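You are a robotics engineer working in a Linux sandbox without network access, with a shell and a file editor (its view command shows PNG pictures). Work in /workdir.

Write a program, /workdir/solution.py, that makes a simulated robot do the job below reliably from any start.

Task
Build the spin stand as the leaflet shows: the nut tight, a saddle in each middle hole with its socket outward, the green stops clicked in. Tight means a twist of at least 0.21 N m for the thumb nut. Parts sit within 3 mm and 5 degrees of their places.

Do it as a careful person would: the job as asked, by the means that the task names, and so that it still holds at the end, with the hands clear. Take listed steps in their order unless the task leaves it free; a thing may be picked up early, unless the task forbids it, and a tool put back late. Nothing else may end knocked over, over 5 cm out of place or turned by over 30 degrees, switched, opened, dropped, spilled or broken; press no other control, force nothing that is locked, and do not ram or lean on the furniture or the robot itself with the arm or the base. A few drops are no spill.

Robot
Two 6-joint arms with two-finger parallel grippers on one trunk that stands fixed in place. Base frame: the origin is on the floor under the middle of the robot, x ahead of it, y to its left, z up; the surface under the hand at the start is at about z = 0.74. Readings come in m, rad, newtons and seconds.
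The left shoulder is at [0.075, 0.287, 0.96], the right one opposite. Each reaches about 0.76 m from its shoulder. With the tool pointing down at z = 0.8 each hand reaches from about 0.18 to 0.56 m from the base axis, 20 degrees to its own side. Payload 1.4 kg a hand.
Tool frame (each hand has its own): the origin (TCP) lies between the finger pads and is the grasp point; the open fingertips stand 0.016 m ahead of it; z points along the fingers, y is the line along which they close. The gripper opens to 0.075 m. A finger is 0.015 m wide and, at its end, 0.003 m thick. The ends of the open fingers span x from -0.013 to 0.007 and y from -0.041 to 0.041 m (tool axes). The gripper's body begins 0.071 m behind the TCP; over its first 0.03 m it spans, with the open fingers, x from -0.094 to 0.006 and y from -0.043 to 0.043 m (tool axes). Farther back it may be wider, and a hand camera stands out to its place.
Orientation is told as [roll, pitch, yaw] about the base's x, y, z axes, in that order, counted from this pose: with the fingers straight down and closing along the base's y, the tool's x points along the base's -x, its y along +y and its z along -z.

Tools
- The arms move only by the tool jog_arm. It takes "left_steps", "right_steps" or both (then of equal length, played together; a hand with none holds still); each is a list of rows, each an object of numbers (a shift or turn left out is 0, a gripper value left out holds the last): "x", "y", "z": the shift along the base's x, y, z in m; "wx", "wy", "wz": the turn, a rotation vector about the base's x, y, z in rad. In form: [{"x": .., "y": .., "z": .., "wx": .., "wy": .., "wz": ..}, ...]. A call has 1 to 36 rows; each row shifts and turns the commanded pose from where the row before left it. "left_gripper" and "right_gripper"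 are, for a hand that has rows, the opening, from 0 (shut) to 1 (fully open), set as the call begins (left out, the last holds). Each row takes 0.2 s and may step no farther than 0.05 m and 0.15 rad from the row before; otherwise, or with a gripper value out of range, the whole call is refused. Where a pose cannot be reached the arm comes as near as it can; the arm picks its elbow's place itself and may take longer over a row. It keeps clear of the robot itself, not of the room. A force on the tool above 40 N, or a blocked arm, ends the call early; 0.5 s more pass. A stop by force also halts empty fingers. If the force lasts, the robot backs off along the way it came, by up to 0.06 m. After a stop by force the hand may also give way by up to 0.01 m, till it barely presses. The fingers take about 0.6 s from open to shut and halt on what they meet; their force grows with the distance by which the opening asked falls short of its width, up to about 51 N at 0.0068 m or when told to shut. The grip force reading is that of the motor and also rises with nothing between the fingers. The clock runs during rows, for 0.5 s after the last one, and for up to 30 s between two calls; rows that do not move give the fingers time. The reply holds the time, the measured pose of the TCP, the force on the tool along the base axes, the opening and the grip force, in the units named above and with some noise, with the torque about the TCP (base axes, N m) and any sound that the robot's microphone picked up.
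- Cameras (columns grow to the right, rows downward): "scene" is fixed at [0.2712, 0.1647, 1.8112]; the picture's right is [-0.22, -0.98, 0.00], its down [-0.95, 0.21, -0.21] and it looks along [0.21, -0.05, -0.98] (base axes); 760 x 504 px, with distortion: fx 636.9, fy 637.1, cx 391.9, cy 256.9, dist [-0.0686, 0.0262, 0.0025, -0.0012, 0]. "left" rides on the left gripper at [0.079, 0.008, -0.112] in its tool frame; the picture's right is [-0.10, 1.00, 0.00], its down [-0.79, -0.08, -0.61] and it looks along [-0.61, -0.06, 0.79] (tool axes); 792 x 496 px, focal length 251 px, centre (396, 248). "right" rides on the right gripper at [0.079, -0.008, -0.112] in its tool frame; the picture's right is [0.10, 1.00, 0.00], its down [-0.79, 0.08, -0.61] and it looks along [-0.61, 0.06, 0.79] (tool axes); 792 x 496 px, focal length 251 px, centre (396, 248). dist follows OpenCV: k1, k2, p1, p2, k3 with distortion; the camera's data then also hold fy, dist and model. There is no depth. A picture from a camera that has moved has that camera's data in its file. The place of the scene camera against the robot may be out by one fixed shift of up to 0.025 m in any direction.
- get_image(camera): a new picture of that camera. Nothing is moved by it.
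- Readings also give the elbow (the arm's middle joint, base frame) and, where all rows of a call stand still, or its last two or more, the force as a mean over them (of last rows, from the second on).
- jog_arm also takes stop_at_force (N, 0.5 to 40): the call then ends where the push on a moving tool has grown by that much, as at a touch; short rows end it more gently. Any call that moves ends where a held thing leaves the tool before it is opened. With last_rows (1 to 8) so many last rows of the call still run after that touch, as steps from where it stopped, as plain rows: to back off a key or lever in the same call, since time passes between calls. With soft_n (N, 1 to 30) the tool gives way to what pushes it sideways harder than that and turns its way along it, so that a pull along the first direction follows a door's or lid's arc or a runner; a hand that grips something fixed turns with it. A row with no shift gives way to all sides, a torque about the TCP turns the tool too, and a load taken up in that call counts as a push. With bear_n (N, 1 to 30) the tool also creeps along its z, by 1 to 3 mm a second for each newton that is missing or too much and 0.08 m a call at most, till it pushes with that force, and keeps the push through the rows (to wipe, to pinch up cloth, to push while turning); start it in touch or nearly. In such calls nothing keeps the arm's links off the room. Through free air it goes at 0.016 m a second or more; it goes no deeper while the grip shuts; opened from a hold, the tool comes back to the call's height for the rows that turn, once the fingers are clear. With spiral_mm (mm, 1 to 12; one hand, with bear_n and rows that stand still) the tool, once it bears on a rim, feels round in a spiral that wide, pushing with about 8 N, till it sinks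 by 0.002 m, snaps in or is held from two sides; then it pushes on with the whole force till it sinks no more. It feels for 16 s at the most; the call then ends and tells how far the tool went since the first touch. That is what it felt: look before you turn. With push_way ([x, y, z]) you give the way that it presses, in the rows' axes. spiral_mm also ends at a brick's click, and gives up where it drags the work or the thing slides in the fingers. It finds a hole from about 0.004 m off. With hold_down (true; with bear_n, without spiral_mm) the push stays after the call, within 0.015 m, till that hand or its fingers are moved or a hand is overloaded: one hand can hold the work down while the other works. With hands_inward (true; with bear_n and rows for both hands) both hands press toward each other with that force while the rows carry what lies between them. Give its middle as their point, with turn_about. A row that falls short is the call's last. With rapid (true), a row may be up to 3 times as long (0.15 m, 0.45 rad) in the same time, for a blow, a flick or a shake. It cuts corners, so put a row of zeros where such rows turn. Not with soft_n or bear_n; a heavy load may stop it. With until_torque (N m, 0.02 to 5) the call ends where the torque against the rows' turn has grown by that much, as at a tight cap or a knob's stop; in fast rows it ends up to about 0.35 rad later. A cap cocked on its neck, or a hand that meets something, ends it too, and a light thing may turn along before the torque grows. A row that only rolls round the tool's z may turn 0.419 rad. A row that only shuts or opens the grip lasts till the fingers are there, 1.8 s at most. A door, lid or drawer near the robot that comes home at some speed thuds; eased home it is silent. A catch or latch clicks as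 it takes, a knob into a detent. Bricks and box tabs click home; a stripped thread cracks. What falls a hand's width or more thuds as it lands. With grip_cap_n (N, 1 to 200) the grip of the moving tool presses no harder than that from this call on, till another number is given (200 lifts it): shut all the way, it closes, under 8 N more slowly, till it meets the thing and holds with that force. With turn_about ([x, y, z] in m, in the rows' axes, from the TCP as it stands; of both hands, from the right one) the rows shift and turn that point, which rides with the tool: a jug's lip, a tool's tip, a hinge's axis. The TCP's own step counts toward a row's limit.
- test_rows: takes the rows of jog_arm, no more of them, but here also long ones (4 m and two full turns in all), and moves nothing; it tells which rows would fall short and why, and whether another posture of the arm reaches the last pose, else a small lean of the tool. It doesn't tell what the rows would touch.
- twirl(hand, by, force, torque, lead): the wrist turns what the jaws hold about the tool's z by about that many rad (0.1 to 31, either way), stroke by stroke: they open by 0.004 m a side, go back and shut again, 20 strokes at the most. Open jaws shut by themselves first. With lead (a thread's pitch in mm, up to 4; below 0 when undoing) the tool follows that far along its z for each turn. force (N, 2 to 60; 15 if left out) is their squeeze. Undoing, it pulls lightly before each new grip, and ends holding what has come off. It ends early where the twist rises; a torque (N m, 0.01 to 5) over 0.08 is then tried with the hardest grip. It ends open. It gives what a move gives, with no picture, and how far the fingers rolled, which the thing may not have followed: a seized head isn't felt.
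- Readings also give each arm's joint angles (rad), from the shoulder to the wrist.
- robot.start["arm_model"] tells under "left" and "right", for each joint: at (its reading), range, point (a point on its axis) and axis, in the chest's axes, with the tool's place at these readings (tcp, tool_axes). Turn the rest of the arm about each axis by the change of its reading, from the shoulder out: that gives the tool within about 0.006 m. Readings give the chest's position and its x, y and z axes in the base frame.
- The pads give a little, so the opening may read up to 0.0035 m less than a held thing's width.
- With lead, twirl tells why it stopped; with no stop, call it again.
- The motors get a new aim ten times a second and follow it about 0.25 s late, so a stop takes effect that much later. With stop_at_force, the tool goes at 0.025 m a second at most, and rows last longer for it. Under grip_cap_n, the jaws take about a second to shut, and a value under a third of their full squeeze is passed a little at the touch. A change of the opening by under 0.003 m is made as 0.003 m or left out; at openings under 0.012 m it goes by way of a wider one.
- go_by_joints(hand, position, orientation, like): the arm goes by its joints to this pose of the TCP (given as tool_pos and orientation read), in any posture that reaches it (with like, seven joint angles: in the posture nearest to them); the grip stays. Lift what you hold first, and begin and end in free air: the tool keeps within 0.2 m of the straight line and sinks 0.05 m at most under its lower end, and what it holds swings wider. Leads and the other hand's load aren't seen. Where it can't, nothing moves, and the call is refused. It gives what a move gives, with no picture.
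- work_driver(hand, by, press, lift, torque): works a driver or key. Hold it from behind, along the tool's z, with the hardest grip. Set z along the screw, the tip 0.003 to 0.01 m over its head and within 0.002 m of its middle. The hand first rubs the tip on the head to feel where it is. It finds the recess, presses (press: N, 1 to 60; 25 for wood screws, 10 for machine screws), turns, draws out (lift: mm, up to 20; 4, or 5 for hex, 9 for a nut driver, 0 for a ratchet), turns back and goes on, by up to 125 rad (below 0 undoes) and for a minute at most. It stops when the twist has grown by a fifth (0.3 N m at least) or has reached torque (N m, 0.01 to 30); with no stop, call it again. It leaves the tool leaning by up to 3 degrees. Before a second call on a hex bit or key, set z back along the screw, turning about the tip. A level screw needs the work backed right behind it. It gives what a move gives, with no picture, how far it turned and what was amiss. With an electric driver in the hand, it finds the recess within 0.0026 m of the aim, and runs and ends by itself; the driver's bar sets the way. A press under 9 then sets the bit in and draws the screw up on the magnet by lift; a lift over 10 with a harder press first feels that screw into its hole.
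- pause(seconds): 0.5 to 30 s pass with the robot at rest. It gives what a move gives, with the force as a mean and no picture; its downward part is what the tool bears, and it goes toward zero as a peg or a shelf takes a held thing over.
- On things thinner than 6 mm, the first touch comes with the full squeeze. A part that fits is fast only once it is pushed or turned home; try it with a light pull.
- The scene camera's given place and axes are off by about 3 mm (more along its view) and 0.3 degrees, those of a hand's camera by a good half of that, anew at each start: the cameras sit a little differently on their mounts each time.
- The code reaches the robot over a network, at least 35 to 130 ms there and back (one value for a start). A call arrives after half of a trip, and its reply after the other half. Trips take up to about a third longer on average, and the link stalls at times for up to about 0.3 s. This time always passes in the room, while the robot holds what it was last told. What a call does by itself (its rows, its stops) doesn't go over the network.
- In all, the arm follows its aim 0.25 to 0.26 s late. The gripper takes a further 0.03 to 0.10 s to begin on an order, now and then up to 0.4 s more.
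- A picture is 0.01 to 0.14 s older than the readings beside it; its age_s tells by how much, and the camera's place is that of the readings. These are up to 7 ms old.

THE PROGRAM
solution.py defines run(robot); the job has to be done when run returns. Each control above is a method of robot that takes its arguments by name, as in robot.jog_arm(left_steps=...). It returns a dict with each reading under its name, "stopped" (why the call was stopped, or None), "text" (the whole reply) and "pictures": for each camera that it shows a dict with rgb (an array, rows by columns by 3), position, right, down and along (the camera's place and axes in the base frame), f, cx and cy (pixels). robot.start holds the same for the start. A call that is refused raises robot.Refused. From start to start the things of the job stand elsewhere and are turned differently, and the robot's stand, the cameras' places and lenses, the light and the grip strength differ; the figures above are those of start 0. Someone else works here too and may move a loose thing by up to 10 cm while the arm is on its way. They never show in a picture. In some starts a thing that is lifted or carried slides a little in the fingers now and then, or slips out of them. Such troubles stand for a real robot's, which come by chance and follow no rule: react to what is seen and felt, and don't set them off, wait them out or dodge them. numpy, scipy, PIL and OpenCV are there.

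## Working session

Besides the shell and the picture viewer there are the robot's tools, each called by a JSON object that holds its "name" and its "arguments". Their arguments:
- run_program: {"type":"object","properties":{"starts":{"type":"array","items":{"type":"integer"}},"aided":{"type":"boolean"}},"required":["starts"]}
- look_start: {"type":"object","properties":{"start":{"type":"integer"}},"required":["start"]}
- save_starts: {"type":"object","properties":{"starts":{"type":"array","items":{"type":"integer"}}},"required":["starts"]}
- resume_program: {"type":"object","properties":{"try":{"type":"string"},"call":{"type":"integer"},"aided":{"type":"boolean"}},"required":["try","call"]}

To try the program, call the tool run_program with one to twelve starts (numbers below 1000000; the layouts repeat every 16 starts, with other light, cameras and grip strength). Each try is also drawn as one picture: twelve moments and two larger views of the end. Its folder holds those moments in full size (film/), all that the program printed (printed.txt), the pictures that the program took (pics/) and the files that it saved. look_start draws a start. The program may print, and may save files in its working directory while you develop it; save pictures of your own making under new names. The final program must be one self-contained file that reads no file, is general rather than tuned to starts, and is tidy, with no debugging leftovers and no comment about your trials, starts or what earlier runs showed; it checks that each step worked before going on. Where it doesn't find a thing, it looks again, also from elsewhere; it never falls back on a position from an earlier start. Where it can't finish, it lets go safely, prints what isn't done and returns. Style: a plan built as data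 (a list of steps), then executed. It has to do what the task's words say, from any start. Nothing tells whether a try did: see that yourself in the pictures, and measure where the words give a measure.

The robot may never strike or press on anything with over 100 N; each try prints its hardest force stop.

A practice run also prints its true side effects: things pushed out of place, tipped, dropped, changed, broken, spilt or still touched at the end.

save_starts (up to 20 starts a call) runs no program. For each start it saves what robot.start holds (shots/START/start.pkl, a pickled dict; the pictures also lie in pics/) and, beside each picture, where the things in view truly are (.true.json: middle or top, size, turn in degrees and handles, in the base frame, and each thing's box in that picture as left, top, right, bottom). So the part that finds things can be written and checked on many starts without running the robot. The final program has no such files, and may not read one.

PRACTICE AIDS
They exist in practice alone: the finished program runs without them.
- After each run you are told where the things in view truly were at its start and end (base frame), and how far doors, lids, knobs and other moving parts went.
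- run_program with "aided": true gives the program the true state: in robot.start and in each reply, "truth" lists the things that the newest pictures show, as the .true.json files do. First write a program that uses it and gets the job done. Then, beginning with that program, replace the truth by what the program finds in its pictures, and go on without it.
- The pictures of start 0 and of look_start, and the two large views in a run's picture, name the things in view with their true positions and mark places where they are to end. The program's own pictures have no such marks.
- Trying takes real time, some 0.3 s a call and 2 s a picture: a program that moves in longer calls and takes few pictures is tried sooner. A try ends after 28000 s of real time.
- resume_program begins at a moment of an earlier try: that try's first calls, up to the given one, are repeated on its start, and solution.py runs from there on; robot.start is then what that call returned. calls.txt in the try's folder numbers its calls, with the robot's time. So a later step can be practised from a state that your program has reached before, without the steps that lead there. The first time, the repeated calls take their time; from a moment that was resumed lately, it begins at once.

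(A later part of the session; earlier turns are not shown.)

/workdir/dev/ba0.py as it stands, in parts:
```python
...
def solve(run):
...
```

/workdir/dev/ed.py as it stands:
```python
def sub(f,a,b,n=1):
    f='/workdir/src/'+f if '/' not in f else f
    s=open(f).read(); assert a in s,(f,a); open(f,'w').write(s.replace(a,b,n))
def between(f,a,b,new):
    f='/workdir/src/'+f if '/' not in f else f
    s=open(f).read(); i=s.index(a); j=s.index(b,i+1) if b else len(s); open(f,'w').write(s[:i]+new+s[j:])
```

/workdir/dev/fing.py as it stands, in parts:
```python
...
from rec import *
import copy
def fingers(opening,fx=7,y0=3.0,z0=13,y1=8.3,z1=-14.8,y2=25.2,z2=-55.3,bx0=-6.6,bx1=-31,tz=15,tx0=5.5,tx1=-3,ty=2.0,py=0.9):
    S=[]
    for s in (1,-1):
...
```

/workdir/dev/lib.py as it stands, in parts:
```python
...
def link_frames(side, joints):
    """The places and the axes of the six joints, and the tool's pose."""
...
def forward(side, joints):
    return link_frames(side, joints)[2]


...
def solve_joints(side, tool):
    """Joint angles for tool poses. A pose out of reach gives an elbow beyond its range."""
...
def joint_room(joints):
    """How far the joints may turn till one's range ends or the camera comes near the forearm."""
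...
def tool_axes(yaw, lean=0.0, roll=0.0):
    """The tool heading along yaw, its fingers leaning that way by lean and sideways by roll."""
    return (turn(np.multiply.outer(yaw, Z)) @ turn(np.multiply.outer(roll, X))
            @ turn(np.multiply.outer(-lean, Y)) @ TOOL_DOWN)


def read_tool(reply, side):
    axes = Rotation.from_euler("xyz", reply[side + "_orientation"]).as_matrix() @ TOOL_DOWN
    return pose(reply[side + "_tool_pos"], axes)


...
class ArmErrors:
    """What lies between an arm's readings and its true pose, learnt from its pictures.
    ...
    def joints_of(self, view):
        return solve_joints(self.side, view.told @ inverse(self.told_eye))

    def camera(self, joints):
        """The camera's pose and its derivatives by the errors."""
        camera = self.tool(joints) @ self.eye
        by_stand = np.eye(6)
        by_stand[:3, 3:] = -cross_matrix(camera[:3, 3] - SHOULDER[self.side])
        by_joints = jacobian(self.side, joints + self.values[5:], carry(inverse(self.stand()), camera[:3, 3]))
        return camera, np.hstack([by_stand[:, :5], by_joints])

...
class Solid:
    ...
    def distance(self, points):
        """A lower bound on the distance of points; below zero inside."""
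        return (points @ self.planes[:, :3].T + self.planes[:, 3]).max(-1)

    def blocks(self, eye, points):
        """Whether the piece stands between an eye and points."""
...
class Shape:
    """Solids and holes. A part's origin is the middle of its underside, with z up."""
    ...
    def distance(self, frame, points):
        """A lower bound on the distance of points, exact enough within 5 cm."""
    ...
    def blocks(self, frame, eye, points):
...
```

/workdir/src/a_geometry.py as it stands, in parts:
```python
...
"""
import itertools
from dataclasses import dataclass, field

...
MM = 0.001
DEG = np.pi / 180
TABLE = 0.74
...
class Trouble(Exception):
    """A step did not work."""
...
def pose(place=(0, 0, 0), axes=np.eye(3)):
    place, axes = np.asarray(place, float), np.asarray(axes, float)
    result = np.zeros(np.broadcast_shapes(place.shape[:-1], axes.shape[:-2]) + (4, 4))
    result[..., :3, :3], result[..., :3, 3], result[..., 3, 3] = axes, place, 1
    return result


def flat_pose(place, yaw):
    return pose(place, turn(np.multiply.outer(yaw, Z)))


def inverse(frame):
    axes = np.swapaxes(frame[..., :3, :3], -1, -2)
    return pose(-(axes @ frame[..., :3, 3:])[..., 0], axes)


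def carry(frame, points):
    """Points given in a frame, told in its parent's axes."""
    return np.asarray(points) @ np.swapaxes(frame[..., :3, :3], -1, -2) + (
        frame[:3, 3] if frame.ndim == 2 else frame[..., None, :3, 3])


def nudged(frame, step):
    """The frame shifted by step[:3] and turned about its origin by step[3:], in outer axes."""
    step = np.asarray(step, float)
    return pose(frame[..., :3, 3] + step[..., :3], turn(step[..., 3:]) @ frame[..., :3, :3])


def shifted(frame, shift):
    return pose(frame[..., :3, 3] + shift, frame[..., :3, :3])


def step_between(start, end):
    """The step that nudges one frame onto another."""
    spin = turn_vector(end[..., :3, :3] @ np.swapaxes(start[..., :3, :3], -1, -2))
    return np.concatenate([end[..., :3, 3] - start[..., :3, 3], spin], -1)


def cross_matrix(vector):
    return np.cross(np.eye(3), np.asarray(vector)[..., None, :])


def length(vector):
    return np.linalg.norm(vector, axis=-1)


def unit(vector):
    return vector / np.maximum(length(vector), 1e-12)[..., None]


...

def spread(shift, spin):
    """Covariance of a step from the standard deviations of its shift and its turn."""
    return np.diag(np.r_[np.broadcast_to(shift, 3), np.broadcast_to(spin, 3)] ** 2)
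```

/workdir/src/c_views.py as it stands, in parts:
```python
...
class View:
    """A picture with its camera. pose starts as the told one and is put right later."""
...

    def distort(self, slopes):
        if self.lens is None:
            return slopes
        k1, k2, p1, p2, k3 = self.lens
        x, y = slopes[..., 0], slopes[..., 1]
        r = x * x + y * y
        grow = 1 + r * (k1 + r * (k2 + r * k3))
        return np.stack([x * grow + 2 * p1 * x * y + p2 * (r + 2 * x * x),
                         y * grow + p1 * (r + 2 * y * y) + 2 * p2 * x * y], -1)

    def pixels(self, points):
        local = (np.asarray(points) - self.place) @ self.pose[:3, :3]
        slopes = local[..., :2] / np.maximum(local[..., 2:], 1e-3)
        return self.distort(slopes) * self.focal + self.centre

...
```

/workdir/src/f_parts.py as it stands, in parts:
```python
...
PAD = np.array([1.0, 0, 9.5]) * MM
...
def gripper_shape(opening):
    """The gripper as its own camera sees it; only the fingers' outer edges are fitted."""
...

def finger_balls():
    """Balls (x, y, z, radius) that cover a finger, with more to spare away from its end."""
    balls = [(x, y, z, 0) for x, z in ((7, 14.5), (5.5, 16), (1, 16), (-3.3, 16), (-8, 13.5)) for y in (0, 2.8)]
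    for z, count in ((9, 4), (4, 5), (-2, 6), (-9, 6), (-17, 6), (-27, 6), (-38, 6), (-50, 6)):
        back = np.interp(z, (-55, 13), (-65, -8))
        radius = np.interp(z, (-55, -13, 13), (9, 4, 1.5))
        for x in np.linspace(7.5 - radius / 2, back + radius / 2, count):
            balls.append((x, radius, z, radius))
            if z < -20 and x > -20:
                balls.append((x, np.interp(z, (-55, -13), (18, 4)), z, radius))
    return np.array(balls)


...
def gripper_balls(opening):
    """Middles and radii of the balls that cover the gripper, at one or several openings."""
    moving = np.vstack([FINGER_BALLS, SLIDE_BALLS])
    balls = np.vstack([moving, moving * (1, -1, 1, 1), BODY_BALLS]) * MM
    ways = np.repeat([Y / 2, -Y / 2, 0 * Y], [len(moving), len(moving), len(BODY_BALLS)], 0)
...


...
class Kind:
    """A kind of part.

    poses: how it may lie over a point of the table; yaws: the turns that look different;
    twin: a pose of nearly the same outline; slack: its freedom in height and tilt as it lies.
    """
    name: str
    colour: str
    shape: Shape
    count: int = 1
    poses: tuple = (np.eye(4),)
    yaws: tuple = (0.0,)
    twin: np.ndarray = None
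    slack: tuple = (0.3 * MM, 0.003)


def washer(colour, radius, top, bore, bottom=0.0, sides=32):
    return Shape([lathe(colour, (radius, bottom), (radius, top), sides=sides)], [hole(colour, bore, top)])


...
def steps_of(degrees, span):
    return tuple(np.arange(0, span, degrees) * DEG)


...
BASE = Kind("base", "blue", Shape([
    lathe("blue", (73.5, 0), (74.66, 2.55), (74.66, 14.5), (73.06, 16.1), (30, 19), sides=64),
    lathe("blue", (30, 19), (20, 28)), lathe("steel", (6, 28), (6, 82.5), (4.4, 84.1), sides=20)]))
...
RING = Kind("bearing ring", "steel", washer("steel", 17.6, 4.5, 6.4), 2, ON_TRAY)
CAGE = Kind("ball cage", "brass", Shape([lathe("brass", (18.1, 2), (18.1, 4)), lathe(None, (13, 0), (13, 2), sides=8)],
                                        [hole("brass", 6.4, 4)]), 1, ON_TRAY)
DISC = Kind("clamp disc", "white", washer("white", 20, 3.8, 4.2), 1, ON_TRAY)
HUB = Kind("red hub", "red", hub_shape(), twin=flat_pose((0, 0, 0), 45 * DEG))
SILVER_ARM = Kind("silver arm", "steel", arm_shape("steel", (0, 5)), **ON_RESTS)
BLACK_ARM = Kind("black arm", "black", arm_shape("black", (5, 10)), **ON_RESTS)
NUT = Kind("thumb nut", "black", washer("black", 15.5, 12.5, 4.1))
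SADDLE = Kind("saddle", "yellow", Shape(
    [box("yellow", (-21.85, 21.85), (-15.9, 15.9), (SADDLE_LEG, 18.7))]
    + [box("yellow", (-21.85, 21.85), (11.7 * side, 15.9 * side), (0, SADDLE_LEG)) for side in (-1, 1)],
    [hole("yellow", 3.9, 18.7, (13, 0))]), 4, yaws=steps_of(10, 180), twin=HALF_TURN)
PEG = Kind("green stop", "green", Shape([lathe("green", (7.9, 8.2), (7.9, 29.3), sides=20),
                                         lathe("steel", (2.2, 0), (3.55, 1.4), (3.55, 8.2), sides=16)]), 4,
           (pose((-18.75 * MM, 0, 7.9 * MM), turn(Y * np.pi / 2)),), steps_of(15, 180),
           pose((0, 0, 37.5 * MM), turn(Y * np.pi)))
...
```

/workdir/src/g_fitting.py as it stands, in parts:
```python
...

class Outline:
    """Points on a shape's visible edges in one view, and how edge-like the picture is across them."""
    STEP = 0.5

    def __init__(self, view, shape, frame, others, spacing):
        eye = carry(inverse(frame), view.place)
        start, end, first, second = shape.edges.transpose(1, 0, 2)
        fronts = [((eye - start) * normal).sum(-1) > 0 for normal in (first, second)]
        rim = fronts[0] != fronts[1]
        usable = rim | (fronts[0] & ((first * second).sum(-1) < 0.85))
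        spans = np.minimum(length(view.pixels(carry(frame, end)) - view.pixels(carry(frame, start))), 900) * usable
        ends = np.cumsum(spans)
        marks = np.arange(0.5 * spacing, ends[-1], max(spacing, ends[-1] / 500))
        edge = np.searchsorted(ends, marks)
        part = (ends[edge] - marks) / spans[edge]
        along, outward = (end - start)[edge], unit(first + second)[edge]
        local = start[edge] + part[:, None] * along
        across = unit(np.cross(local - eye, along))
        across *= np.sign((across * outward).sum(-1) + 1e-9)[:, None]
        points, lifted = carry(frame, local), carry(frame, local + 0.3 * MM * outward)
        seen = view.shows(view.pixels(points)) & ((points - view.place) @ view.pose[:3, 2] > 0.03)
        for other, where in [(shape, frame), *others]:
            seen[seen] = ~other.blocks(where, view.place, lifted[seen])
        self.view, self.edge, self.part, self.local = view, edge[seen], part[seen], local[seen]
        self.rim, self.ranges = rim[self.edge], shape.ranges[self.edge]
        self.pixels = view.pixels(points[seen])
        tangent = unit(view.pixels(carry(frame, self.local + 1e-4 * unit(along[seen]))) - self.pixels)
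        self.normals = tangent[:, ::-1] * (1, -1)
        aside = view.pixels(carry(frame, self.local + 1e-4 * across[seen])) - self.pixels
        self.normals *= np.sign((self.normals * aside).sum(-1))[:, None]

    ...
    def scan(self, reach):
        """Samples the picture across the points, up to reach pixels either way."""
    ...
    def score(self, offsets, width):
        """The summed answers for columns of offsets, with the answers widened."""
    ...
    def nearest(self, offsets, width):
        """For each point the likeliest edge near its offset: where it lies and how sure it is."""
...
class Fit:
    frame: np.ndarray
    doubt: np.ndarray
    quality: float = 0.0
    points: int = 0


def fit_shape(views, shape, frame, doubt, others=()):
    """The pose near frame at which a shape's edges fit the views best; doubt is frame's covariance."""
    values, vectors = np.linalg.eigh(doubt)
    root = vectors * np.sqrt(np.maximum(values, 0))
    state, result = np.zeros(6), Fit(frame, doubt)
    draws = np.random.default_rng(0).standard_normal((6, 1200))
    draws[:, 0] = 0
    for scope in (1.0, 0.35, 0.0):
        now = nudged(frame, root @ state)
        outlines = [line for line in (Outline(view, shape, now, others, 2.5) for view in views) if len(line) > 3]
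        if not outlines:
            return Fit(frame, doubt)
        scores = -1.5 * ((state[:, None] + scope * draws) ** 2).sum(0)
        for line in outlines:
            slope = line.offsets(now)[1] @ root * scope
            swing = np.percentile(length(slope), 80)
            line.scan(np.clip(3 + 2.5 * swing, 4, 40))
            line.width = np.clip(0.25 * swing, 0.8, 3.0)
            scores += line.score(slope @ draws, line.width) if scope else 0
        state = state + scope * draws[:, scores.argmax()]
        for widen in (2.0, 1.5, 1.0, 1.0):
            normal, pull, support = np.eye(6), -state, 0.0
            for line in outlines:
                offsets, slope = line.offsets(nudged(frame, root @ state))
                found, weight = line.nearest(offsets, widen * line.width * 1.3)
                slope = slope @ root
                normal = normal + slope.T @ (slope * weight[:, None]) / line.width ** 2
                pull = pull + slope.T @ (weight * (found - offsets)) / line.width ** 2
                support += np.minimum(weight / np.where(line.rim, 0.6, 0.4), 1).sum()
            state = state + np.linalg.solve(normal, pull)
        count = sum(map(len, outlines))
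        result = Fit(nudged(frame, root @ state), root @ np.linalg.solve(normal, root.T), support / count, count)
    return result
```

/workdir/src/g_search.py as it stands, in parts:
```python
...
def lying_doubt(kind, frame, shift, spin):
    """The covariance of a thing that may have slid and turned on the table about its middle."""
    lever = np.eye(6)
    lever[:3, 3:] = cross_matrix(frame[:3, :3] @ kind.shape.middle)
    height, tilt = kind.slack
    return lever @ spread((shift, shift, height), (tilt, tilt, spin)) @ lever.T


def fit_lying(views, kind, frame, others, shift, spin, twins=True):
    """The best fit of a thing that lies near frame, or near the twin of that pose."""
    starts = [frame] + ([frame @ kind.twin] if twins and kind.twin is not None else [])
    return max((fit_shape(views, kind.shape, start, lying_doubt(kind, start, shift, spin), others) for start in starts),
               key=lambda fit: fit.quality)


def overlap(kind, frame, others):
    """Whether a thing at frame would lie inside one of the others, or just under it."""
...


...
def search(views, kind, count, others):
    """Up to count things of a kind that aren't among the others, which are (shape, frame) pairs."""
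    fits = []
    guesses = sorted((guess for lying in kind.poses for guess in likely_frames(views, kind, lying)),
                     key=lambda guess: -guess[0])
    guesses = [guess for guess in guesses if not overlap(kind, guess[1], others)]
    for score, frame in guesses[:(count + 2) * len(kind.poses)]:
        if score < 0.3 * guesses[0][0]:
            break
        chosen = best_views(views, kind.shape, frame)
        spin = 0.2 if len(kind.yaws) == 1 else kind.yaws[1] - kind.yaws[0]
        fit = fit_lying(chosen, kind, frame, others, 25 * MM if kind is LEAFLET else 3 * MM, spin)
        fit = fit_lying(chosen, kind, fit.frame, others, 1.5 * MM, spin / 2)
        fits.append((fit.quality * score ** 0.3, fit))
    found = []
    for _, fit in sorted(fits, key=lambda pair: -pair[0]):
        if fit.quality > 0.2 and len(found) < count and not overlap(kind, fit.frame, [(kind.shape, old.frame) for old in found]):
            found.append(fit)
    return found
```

```bash
cd /workdir; cat > src/h_hand.py <<'E'
# ---------------------------------------------------------------- one arm

ROW_KEYS = ("x", "y", "z", "wx", "wy", "wz")
FULL_OPENING = 0.075
RUN_UP = np.array([0.004, 0.01, 0.01, 0.02, 0.025, 0.025])
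SLOW = 0.1


def paced(side, path, speed):
    """Joint aims, one for each row, along a path of joint angles, starting and ending gently."""
    path = np.asarray(path)
    fine = np.concatenate([np.linspace(a, b, 10, endpoint=False) for a, b in zip(path, path[1:])] + [path[-1:]])
    poses = forward(side, fine)
    steps = step_between(poses[:-1], poses[1:])
    effort = np.max([length(steps[:, :3]) / 0.045, length(steps[:, 3:]) / 0.135,
                     np.abs(np.diff(fine, axis=0)).max(-1) / 0.16], 0) / speed
    way = np.r_[0, np.cumsum(effort + 1e-9)]
    for count in itertools.count(1):
        rates = np.minimum(np.minimum(np.arange(1, count + 1), np.arange(count, 0, -1)) / 3, 1)
        if rates.sum() >= way[-1]:
            marks = np.cumsum(rates) / rates.sum() * way[-1]
            return np.stack([np.interp(marks, way, column) for column in fine.T], -1)


class Hand:
    """An arm with its gripper and camera. Poses are true ones, in the frame of the map.

    aim is what the joints were last told, and lag how far they trail it in a slow descent.
    """

    def __init__(self, robot, side):
        self.robot, self.side, self.outward = robot, side, 1 if side == "left" else -1
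        self.read(robot.start)
        self.errors = ArmErrors(side, inverse(read_tool(robot.start, side)) @ View(robot.start["pictures"][side]).told)
        self.aim, self.lag = self.joints, np.zeros(6)
        self.load = self.held = None
        self.parked = False

    def read(self, reply):
        self.reply = reply
        self.joints = solve_joints(self.side, read_tool(reply, self.side))
        self.opening = reply[self.side + "_opening"]
        self.force = np.array(reply.get(self.side + "_mean force", reply[self.side + "_force"]))

    @property
    def tool(self):
        return self.errors.tool(self.joints)

    @property
    def aimed(self):
        """The pose at which the present aim would leave the tool, if nothing were in its way."""
        return self.errors.tool(self.aim + self.lag)

    def joints_for(self, tool):
        return np.clip(self.errors.joints(tool), JOINT_RANGE[:, 0] + 0.02, JOINT_RANGE[:, 1] - 0.02)

    def play(self, aims, opening=None, **options):
        """Sends joint aims as rows."""
        if opening is not None:
            options[self.side + "_gripper"] = float(np.clip(opening / FULL_OPENING, 0, 1))
        poses = forward(self.side, np.vstack([self.aim, aims]))
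        rows = [dict(zip(ROW_KEYS, map(float, step))) for step in step_between(poses[:-1], poses[1:])]
        self.parked = False
        for first in range(0, len(rows), 36):
            self.read(self.robot.jog_arm(**{self.side + "_steps": rows[first:first + 36]}, **options))
            if self.reply["stopped"]:
                self.aim = self.joints
                raise Trouble(f"the {self.side} arm was stopped: {self.reply['stopped']}")
        self.aim = np.array(aims[-1])

    def set_opening(self, opening):
        self.play([self.aim], opening)

    def follow(self, path, speed, opening=None):
        self.play(paced(self.side, [self.aim, *(np.array(path) - self.lag)], speed), opening)

    def glide(self, shift, speed=SLOW):
        """Shifts the aim along a straight line."""
        count = int(length(shift) / (10 * MM)) + 1
        self.follow(self.joints_for(shifted(self.aimed, np.outer(np.arange(1, count + 1) / count, shift))), speed)

    def sink_to(self, tool):
        """Comes down onto a pose after a short run-up, so that friction always acts alike."""
        goal = self.joints_for(tool)
        rise = self.joints_for(shifted(tool, 7 * MM * Z)) - goal
        start = goal + np.where(rise < -0.002, -1, 1) * np.maximum(np.abs(rise), RUN_UP)
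        start = np.clip(start, JOINT_RANGE[:, 0] + 0.02, JOINT_RANGE[:, 1] - 0.02)
        self.play(np.vstack([paced(self.side, [self.aim, start - self.lag], 3 * SLOW), start - self.lag,
                             paced(self.side, [start - self.lag, goal - self.lag], SLOW)]))

    def learn_lag(self, share):
        self.lag = np.clip(self.lag + share * (self.joints - self.aim - self.lag), -0.08, 0.08)

    def picture(self):
        """A new view, in which the hand's own gripper is masked."""
        view = View(self.robot.get_image(camera=self.side)["pictures"][self.side], self.side)
        self.joints = self.errors.joints_of(view)
        view.gripper = gripper_shape(self.opening)
        tool = view.told @ inverse(self.errors.eye)
        for solid in view.gripper.solids:
            corners = np.clip(view.pixels(carry(tool, solid.corners)), -3000, 3000).astype(np.int32)
            cv2.fillConvexPoly(view.hidden, cv2.convexHull(corners), 1)
        view.hidden = cv2.dilate(view.hidden, np.ones((5, 5), np.uint8))
        return view

    def find_eye(self, views):
        """Finds how the camera truly sits on the gripper, from the fingers in its views."""
        steps = []
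        for view in views:
            own = view.unmasked()
            own.pose = self.errors.told_eye
            fit = fit_shape([own], view.gripper, np.eye(4), spread(2 * MM, 0.002))
            steps.append(step_between(np.eye(4), fit.frame))
        self.errors.eye = inverse(nudged(np.eye(4), np.median(steps, 0))) @ self.errors.told_eye


E
cat > src/i_planning.py <<'E'
# ---------------------------------------------------------------- ways to take a thing

@dataclass
class Pinches:
    """Where the pads may hold a kind: rows of point (3), closing axis (3), width and cost.

    give is how much higher they still hold it; rolls are slants at which it comes round in them.
    Pinches that cost ROUGH or more serve only to put the thing down elsewhere.
    """
    rows: list
    give: float
    rolls: tuple = (0,)


ROUGH = 5


def all_round(height, width, degrees=10):
    return [(0, 0, height, np.cos(angle), np.sin(angle), 0, width, 0) for angle in steps_of(degrees, 180)]


ARM_PINCHES = Pinches([(x * end, 0, 7.5, 0, 1, 0, 22, cost) for end in (-1, 1) for x, cost in (
    (38, 0), (50, 0.4), (22, ROUGH), (70, ROUGH + 2))], 6.5, (0, -7, 7, -14, 14, -20, 20, -26, 26))
PINCHES = {
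    RING: Pinches(all_round(4.5, 36), 3.5), CAGE: Pinches(all_round(5, 36), 2.5), DISC: Pinches(all_round(4.2, 40), 3.5),
    HUB: Pinches(all_round(49, 55.6), 3), NUT: Pinches(all_round(9, 31), 4),
    SILVER_ARM: ARM_PINCHES, BLACK_ARM: ARM_PINCHES,
    SADDLE: Pinches([(0, 0, 11, 0, 1, 0, 31.8, 0), (0, 0, 16, 1, 0, 0, 43.7, 1.5)], 5, (0, -8, 8)),
    PEG: Pinches(all_round(20, 15.8, 12) + [(0, 0, 14.6, 0, 0, 1, 29.3, ROUGH)], 3.5),
}
TURNING_PINCHES = Pinches([(x * end, 0, 7.5, 0, 1, 0, 22, cost) for end in (-1, 1) for x, cost in (
    (138, 0), (100, 0.2), (55, 0.4))], 3)


class Grips:
    """Tool poses that take a thing as it lies, and how it would then lie in the tool's frame."""

    def __init__(self, thing, pinches, rough):
        rows = np.array([row for row in pinches.rows if rough or row[7] < ROUGH], float)
        rows = rows[np.abs(rows[:, 3:6] @ thing.frame[2, :3]) < 0.62]
        skews = (0, -12, 12, -24, 24, -35, 35) if rough else (0,)
        row, sign, lean, roll, skew = (values.ravel() for values in np.meshgrid(
            np.arange(len(rows)), (-1, 1), np.arange(-40, 53, 4) * DEG, np.array(pinches.rolls) * DEG, np.array(skews) * DEG))
        points, axes = carry(thing.frame, rows[row, :3] * MM), sign[:, None] * rows[row, 3:6] @ thing.frame[:3, :3].T
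        yaw, slant = np.arctan2(-axes[:, 0], axes[:, 1]), np.arcsin(axes[:, 2])
        self.tools, square = (pose(points - turned @ PAD, turned) for turned in (
            tool_axes(yaw + skew, lean, slant + roll), tool_axes(yaw, lean, slant)))
        self.held = inverse(square) @ thing.frame
        self.width = rows[row, 6] * MM
        self.give = pinches.give * MM - self.width / 2 * np.abs(np.sin(roll))
        self.cost = (rows[row, 7] + ((lean - 8 * DEG) / (40 * DEG)) ** 2 + (slant / (20 * DEG)) ** 2
                     + (roll / (18 * DEG)) ** 2 + (skew / (15 * DEG)) ** 2)


# ---------------------------------------------------------------- planning among the things

TRUNK = Shape([box(None, (-100, 125), (-400, 400), (400, 970))])
COLUMN = np.array([0, 8, 20, 40, 70, 100, 130]) * MM
SPARE = 0.7 * MM


@dataclass
class Move:
    """A way to take a thing and to set it down, after turning the rotor by turn."""
    hand: Hand
    tool: np.ndarray
    opening: float
    width: float
    held: np.ndarray
    turn: float = 0.0


def posture_cost(hand, tools):
    room = joint_room(hand.errors.joints(tools))
    return np.where(room > 0.04, (np.maximum(0.3 - room, 0) / 0.2) ** 2, np.inf)


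def seat_cost(hand, tools, seats):
    """The cost of setting a thing down: best with the camera well above it."""
    sight = unit((tools @ hand.errors.eye)[..., :3, 3] - seats[..., :3, 3])
    return posture_cost(hand, tools) + (np.arccos(sight[..., 2]) / (55 * DEG)) ** 4


def clearance(points, radii, obstacles):
    """For each set of balls, the least distance to the table and the obstacles."""
    result = points[..., 2] - TABLE
    for shape, frame in obstacles:
        result = np.minimum(result, shape.distance(frame, points))
    return (result - radii).min(-1)


def gripper_clearance(tools, opening, obstacles):
    middles, radii = gripper_balls(opening)
    return clearance(carry(tools, middles), radii, obstacles)


def rise_to_clear(tool, opening, obstacles, most):
    """How far a tool pose has to rise to be free, with a free way up from it; None if it can't."""
    rise = 0.0
    for _ in range(3):
        lack = SPARE - gripper_clearance(shifted(tool, rise * Z), opening, obstacles)
        if lack < 0.1 * MM:
            column = shifted(tool, np.outer(rise + COLUMN[1:], Z))
            return rise if gripper_clearance(column, opening, obstacles).min() > 0.5 * SPARE else None
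        rise += lack
        if rise > most:
            break
    return None


def reaches_above(hand, tool, height):
    return joint_room(hand.errors.joints(shifted(tool, height * Z))) > 0.02


class World:
    """The things on the table, and plans for moving among them."""

    def __init__(self, hands):
        self.hands, self.things = hands, []

    def all(self, kind, mounted=None):
        return [thing for thing in self.things if thing.kind is kind and mounted in (None, thing.mounted)]

    @property
    def axis(self):
        return self.all(BASE)[0].place

    def spin(self, angle):
        """The motion of the rotor as it turns by an angle."""
        return flat_pose(self.axis, angle) @ pose(-self.axis)

    def turn_rotor(self, angle):
        for thing in self.things:
            if thing.mounted:
                thing.frame = self.spin(angle) @ thing.frame

    def shapes(self, *without, turn=0.0):
        """Shape and frame of all that stands on the table."""
        spin = self.spin(turn) if turn else np.eye(4)
        return [(thing.kind.shape, spin @ thing.frame if thing.mounted else thing.frame) for thing in self.things
                if thing not in without and all(thing is not hand.load for hand in self.hands)]

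    def obstacles(self, hand, *without, turn=0.0):
        others = [(gripper_bulk(other.opening), other.tool) for other in self.hands if other is not hand and other.busy]
        return self.shapes(*without, turn=turn) + others + [(TRUNK, np.eye(4))]

    def path_clearance(self, hand, path, opening, obstacles):
        """The least clearance of the gripper, its load and the forearm along a path of joint angles."""
        joints = np.vstack([np.linspace(a, b, int(np.abs(b - a).max() / 0.04) + 2) for a, b in zip(path, path[1:])])
        middles, radii = gripper_balls(opening)
        if hand.load:
            edges = hand.load.kind.shape.edges
            load = carry(hand.held, edges[::len(edges) // 100 + 1, 0])
            middles, radii = np.vstack([middles, load]), np.r_[radii, np.zeros(len(load))]
        places = link_frames(hand.side, joints + hand.errors.values[5:])[0]
        forearm = np.stack([places[:, 3] + part * (places[:, 2] - places[:, 3]) for part in (0, 0.2, 0.4)], 1)
        points = np.concatenate([carry(hand.errors.tool(joints), middles), forearm], 1)
        return min(clearance(points, np.r_[radii, np.full(3, 0.04)], obstacles).min(), joint_room(joints).min() + 0.02)

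    def route(self, hand, tool, opening):
        """Joint angles that lead to a pose: straight up, across as low as is safe, and straight down."""
        obstacles, start, best = self.obstacles(hand), hand.aimed, (0, None)
        for extra in (0, 0.02, 0.045, 0.07, 0.1, 0.13, 0.17, 0.22):
            level = min(start[2, 3], tool[2, 3]) + extra
            up, down = (hand.joints_for(shifted(end, np.outer(np.linspace(0, max(level - end[2, 3], 0), 5), Z)))
                        for end in (start, tool))
            room = self.path_clearance(hand, [up[-1], down[-1]], max(opening, hand.opening), obstacles)
            if room > best[0]:
                best = room, np.vstack([up[1:], down[::-1]])
            if room > 12 * MM:
                break
        if best[1] is None:
            raise Trouble(f"no free way for the {hand.side} hand")
        return best[1]

    def take(self, hand, thing, grips, index, turn):
        """The grip of that index, opened and raised as far as it has to be; None if it isn't free."""
        obstacles = self.obstacles(hand, turn=turn)
        for play in (12 * MM, 6 * MM, 22 * MM):
            opening = min(grips.width[index] + play, FULL_OPENING)
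            rise = rise_to_clear(grips.tools[index], opening, obstacles, grips.give[index])
            if rise is not None:
                tool = shifted(grips.tools[index], rise * Z)
                held = shifted(grips.held[index], -rise * tool[2, :3])
                return Move(hand, tool, opening, grips.width[index], held, turn) if reaches_above(hand, tool, 0.03) else None
        return None

    def gap(self, hand, thing, held, width, seat, travel, turn=0.0):
        """How far above its seat a held thing has to be let go; None if it can't be brought there."""
        tool = seat @ inverse(held)
        if not reaches_above(hand, tool, travel + 10 * MM):
            return None
        obstacles = self.obstacles(hand, thing, turn=turn)
        gaps = [rise_to_clear(tool, opening, obstacles, 5 * MM) for opening in (width - 1 * MM, width + 7 * MM)]
        return None if None in gaps else max(gaps)

    def plan(self, thing, seats, travel, rough=False, turns=(0.0,), costs=0.0):
        """The best move that takes a thing to one of the seats, which turn with the rotor unless rough."""
        grips, best = Grips(thing, PINCHES[thing.kind], rough), (np.inf, None)
        prices = [grips.cost + posture_cost(hand, grips.tools) for hand in self.hands]
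        usable = [np.argsort(price)[:min(500, np.isfinite(price).sum())] for price in prices]
        for turn in turns:
            extra = 0.0 if turn == 0 else 1.5 + abs(turn) / 2
            if best[0] < extra + min(price.min(initial=np.inf) for price in prices) + 0.5:
                break
            places = seats if rough else self.spin(turn) @ seats
            for hand, price, indices in zip(self.hands, prices, usable):
                tools = places @ inverse(grips.held[indices])[:, None]
                totals = extra + price[indices, None] + costs + seat_cost(hand, tools, places)
                moves, checks = {}, 0
                for grip, seat in zip(*np.unravel_index(np.argsort(totals, None)[:5000], totals.shape)):
                    if totals[grip, seat] >= best[0] or checks + len(moves) > 150:
                        break
                    if grip not in moves:
                        moves[grip] = self.take(hand, thing, grips, indices[grip], turn)
                    move = moves[grip]
                    checks += move is not None
                    if move and self.gap(hand, thing, move.held, move.width, places[seat], travel, turn) is not None:
                        best = totals[grip, seat], move
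        return best[1]

    def choose_seat(self, hand, seats, travel, costs=0.0):
        """For a held thing: the seats that it can be brought to, best first, with their gaps."""
        totals = costs + seat_cost(hand, seats @ inverse(hand.held), seats)
        for index in np.argsort(totals)[:min(300, np.isfinite(totals).sum())]:
            gap = self.gap(hand, hand.load, hand.held, hand.width, seats[index], travel)
            if gap is not None:
                yield index, gap

    def plan_turn(self, angle):
        """A grip on the rotor with which it can be turned by an angle, and the thing that is gripped."""
        arms = self.all(SILVER_ARM, True) + self.all(BLACK_ARM, True)
        spins = self.spin(np.linspace(0, angle, int(abs(angle) / 0.15) + 2))
        options = []
        for thing in arms or self.all(HUB, True):
            grips = Grips(thing, TURNING_PINCHES if arms else PINCHES[HUB], False)
            for hand in self.hands:
                costs = grips.cost + posture_cost(hand, spins[:, None] @ grips.tools).max(0)
                options += [(costs[index], hand, thing, grips, index) for index in np.flatnonzero(np.isfinite(costs))]
        for _, hand, thing, grips, index in sorted(options, key=lambda option: option[0])[:200]:
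            move = self.take(hand, thing, grips, index, 0.0)
            still = self.obstacles(hand, *(other for other in self.things if other.mounted))
            if move and gripper_clearance(spins @ move.tool, move.opening, still).min() > 5 * MM \
                    and reaches_above(hand, spins[-1] @ move.tool, 0.03):
                return move, thing
        return None


E
cd dev; python3 - <<'E'
from ed import *
sub('f_parts.py','def finger_balls():','''def gripper_bulk(opening):
    """The gripper with its camera and wrist, as the other hand's obstacle."""
    return Shape(gripper_shape(opening).solids + [box(None, (-20, 104), (-24, 24), (-138, -100)),
                                                  box(None, (-88, 0), (-44, 44), (-250, -140))])


def finger_balls():''')
sub('h_hand.py','''        self.load = self.held = None
        self.parked = False
''','''        self.load = self.held = self.width = None
        self.parked = self.busy = False
''')
sub('c_views.py','''    def distort(self, slopes):''','''    def unmasked(self):
        view = copy.copy(self)
        view.hidden = np.zeros_like(self.hidden)
        return view

    def distort(self, slopes):''')
sub('a_geometry.py','import itertools\nfrom dataclasses import dataclass, field','import copy\nimport itertools\nfrom dataclasses import dataclass')
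sub('a_geometry.py','''def spread(shift, spin):
    """Covariance of a step from the standard deviations of its shift and its turn."""
    return np.diag(np.r_[np.broadcast_to(shift, 3), np.broadcast_to(spin, 3)] ** 2)
''','''def spread(shift, spin, lever=(0, 0, 0), axes=np.eye(3)):
    """Covariance of a step from standard deviations along axes; it turns about the lever's end."""
    root = np.kron(np.eye(2), axes) * np.r_[np.broadcast_to(shift, 3), np.broadcast_to(spin, 3)]
    root[:3] += cross_matrix(lever) @ root[3:]
    return root @ root.T
''')
between('g_search.py','    lever = np.eye(6)','def fit_lying','''    height, tilt = kind.slack
    return spread((shift, shift, height), (tilt, tilt, 0 if kind.round else spin), frame[:3, :3] @ kind.shape.middle)


''')
sub('f_parts.py','''    slack: tuple = (0.3 * MM, 0.003)
''','''    slack: tuple = (0.3 * MM, 0.003)

    @property
    def round(self):
        return len(self.yaws) == 1 and self.twin is None
''')
sub('g_search.py','''        if fit.quality > 0.2 and len(found) < count and not overlap(kind, fit.frame, [(kind.shape, old.frame) for old in found]):
            found.append(fit)''','''        taken = others + [(kind.shape, old.frame) for old in found]
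        if fit.quality > 0.25 and len(found) < count and not overlap(kind, fit.frame, taken):
            found.append(fit)''')
sub('g_search.py','def fit_lying(views, kind, frame, others, shift, spin, twins=True):','def fit_lying(views, kind, frame, others, shift, spin):')
sub('g_search.py','if twins and kind.twin is not None','if kind.twin is not None')
between('g_fitting.py','def fit_shape',None,'''def fit_shape(views, shape, frame, doubt, others=()):
    """The pose near frame at which a shape's edges fit the views best; doubt is frame's covariance.

    A seventh unknown lets all outlines swell a little, as blur and contrast make them do.
    """
    values, vectors = np.linalg.eigh(doubt)
    root = np.c_[vectors * np.sqrt(np.maximum(values, 0)), np.zeros(6)]
    state, result = np.zeros(7), Fit(frame)
    draws = np.random.default_rng(0).standard_normal((7, 1200))
    draws[:, 0] = draws[6] = 0
    for scope in (1.0, 0.35, 0.0):
        now = nudged(frame, root @ state)
        outlines = [line for line in (Outline(view, shape, now, others, 2.5) for view in views) if len(line) > 3]
        if not outlines:
            return Fit(frame)
        scores = -1.5 * ((state[:, None] + scope * draws) ** 2).sum(0)
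        for line in outlines:
            slope = line.offsets(now)[1] @ root * scope
            swing = np.percentile(length(slope), 80)
            line.scan(np.clip(3 + 2.5 * swing, 4, 40))
            line.width = np.clip(0.25 * swing, 0.8, 3.0)
            scores += line.score(slope @ draws, line.width) if scope else 0
        state = state + scope * draws[:, scores.argmax()]
        for widen in (2.0, 1.5, 1.0, 1.0):
            normal, pull, support = np.eye(7), -state, 0.0
            for line in outlines:
                offsets, slope = line.offsets(nudged(frame, root @ state))
                slope = slope @ root
                slope[:, 6] = 0.25 * line.rim
                offsets = offsets + slope[:, 6] * state[6]
                found, weight = line.nearest(offsets, widen * line.width * 1.3)
                normal = normal + slope.T @ (slope * weight[:, None]) / line.width ** 2
                pull = pull + slope.T @ (weight * (found - offsets)) / line.width ** 2
                support += np.minimum(weight / np.where(line.rim, 0.6, 0.4), 1).sum()
            state = state + np.linalg.solve(normal, pull)
        count = sum(map(len, outlines))
        result = Fit(nudged(frame, root @ state), support / count, count)
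    return result


''')
sub('g_fitting.py','    frame: np.ndarray\n    doubt: np.ndarray\n','    frame: np.ndarray\n')
sub('g_fitting.py','''        for other, where in [(shape, frame), *others]:
            seen[seen] = ~other.blocks(where, view.place, lifted[seen])
''','''        seen[seen] = ~hidden_by([(shape, frame), *others], view.place, lifted[seen])
''')
sub('g_fitting.py','class Outline:','''def hidden_by(shapes, eye, points):
    """Which points one of the (shape, frame) pairs hides from an eye."""
    rays, result = unit(points - eye), np.zeros(len(points), bool)
    for shape, frame in shapes:
        way = carry(frame, shape.middle) - eye
        if (way @ way - (rays @ way) ** 2 < shape.radius ** 2).any():
            result |= shape.blocks(frame, eye, points)
    return result


class Outline:''')
E
```

```text
(no output)
```

```bash
cd /workdir; ls; ls src dev runs; wc -l src/*.py dev/*.py; cat build.py
```

```text
build.py
dev
mont.py
pics
runs
shots
solution.py
src
start0
tmp
dev:
__pycache__
ba0.py
det.py
ed.py
exp0.py
fing.py
fing2.py
kin0.py
lib.py
meas.py
rec.py
tones.py
tools.py
v0.py

runs:
002_start2
003_start0
004_start0
004_start1
004_start12
004_start2
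005_start2
006_start2
007_start1
007_start2
008_start0

src:
a_geometry.py
b_kinematics.py
c_views.py
d_mapping.py
e_shapes.py
f_parts.py
g_fitting.py
g_search.py
h_hand.py
i_planning.py
   100 src/a_geometry.py
    81 src/b_kinematics.py
   144 src/c_views.py
   181 src/d_mapping.py
   125 src/e_shapes.py
   168 src/f_parts.py
   149 src/g_fitting.py
   114 src/g_search.py
   116 src/h_hand.py
   248 src/i_planning.py
    95 dev/ba0.py
    32 dev/det.py
     6 dev/ed.py
    35 dev/exp0.py
    34 dev/fing.py
    43 dev/fing2.py
    34 dev/kin0.py
  1086 dev/lib.py
    55 dev/meas.py
    32 dev/rec.py
    28 dev/tones.py
    28 dev/tools.py
    74 dev/v0.py
  3008 total
"""Joins src/*.py into one module. python3 build.py [final]"""
import glob,sys
def source(): return ''.join(open(f).read() for f in sorted(glob.glob('/workdir/src/[a-z]_*.py'))).rstrip()+'\n'
if __name__=='__main__':
    open('/workdir/dev/lib.py','w').write(source())
    if sys.argv[1:]==['final']: open('/workdir/solution.py','w').write(source())
```

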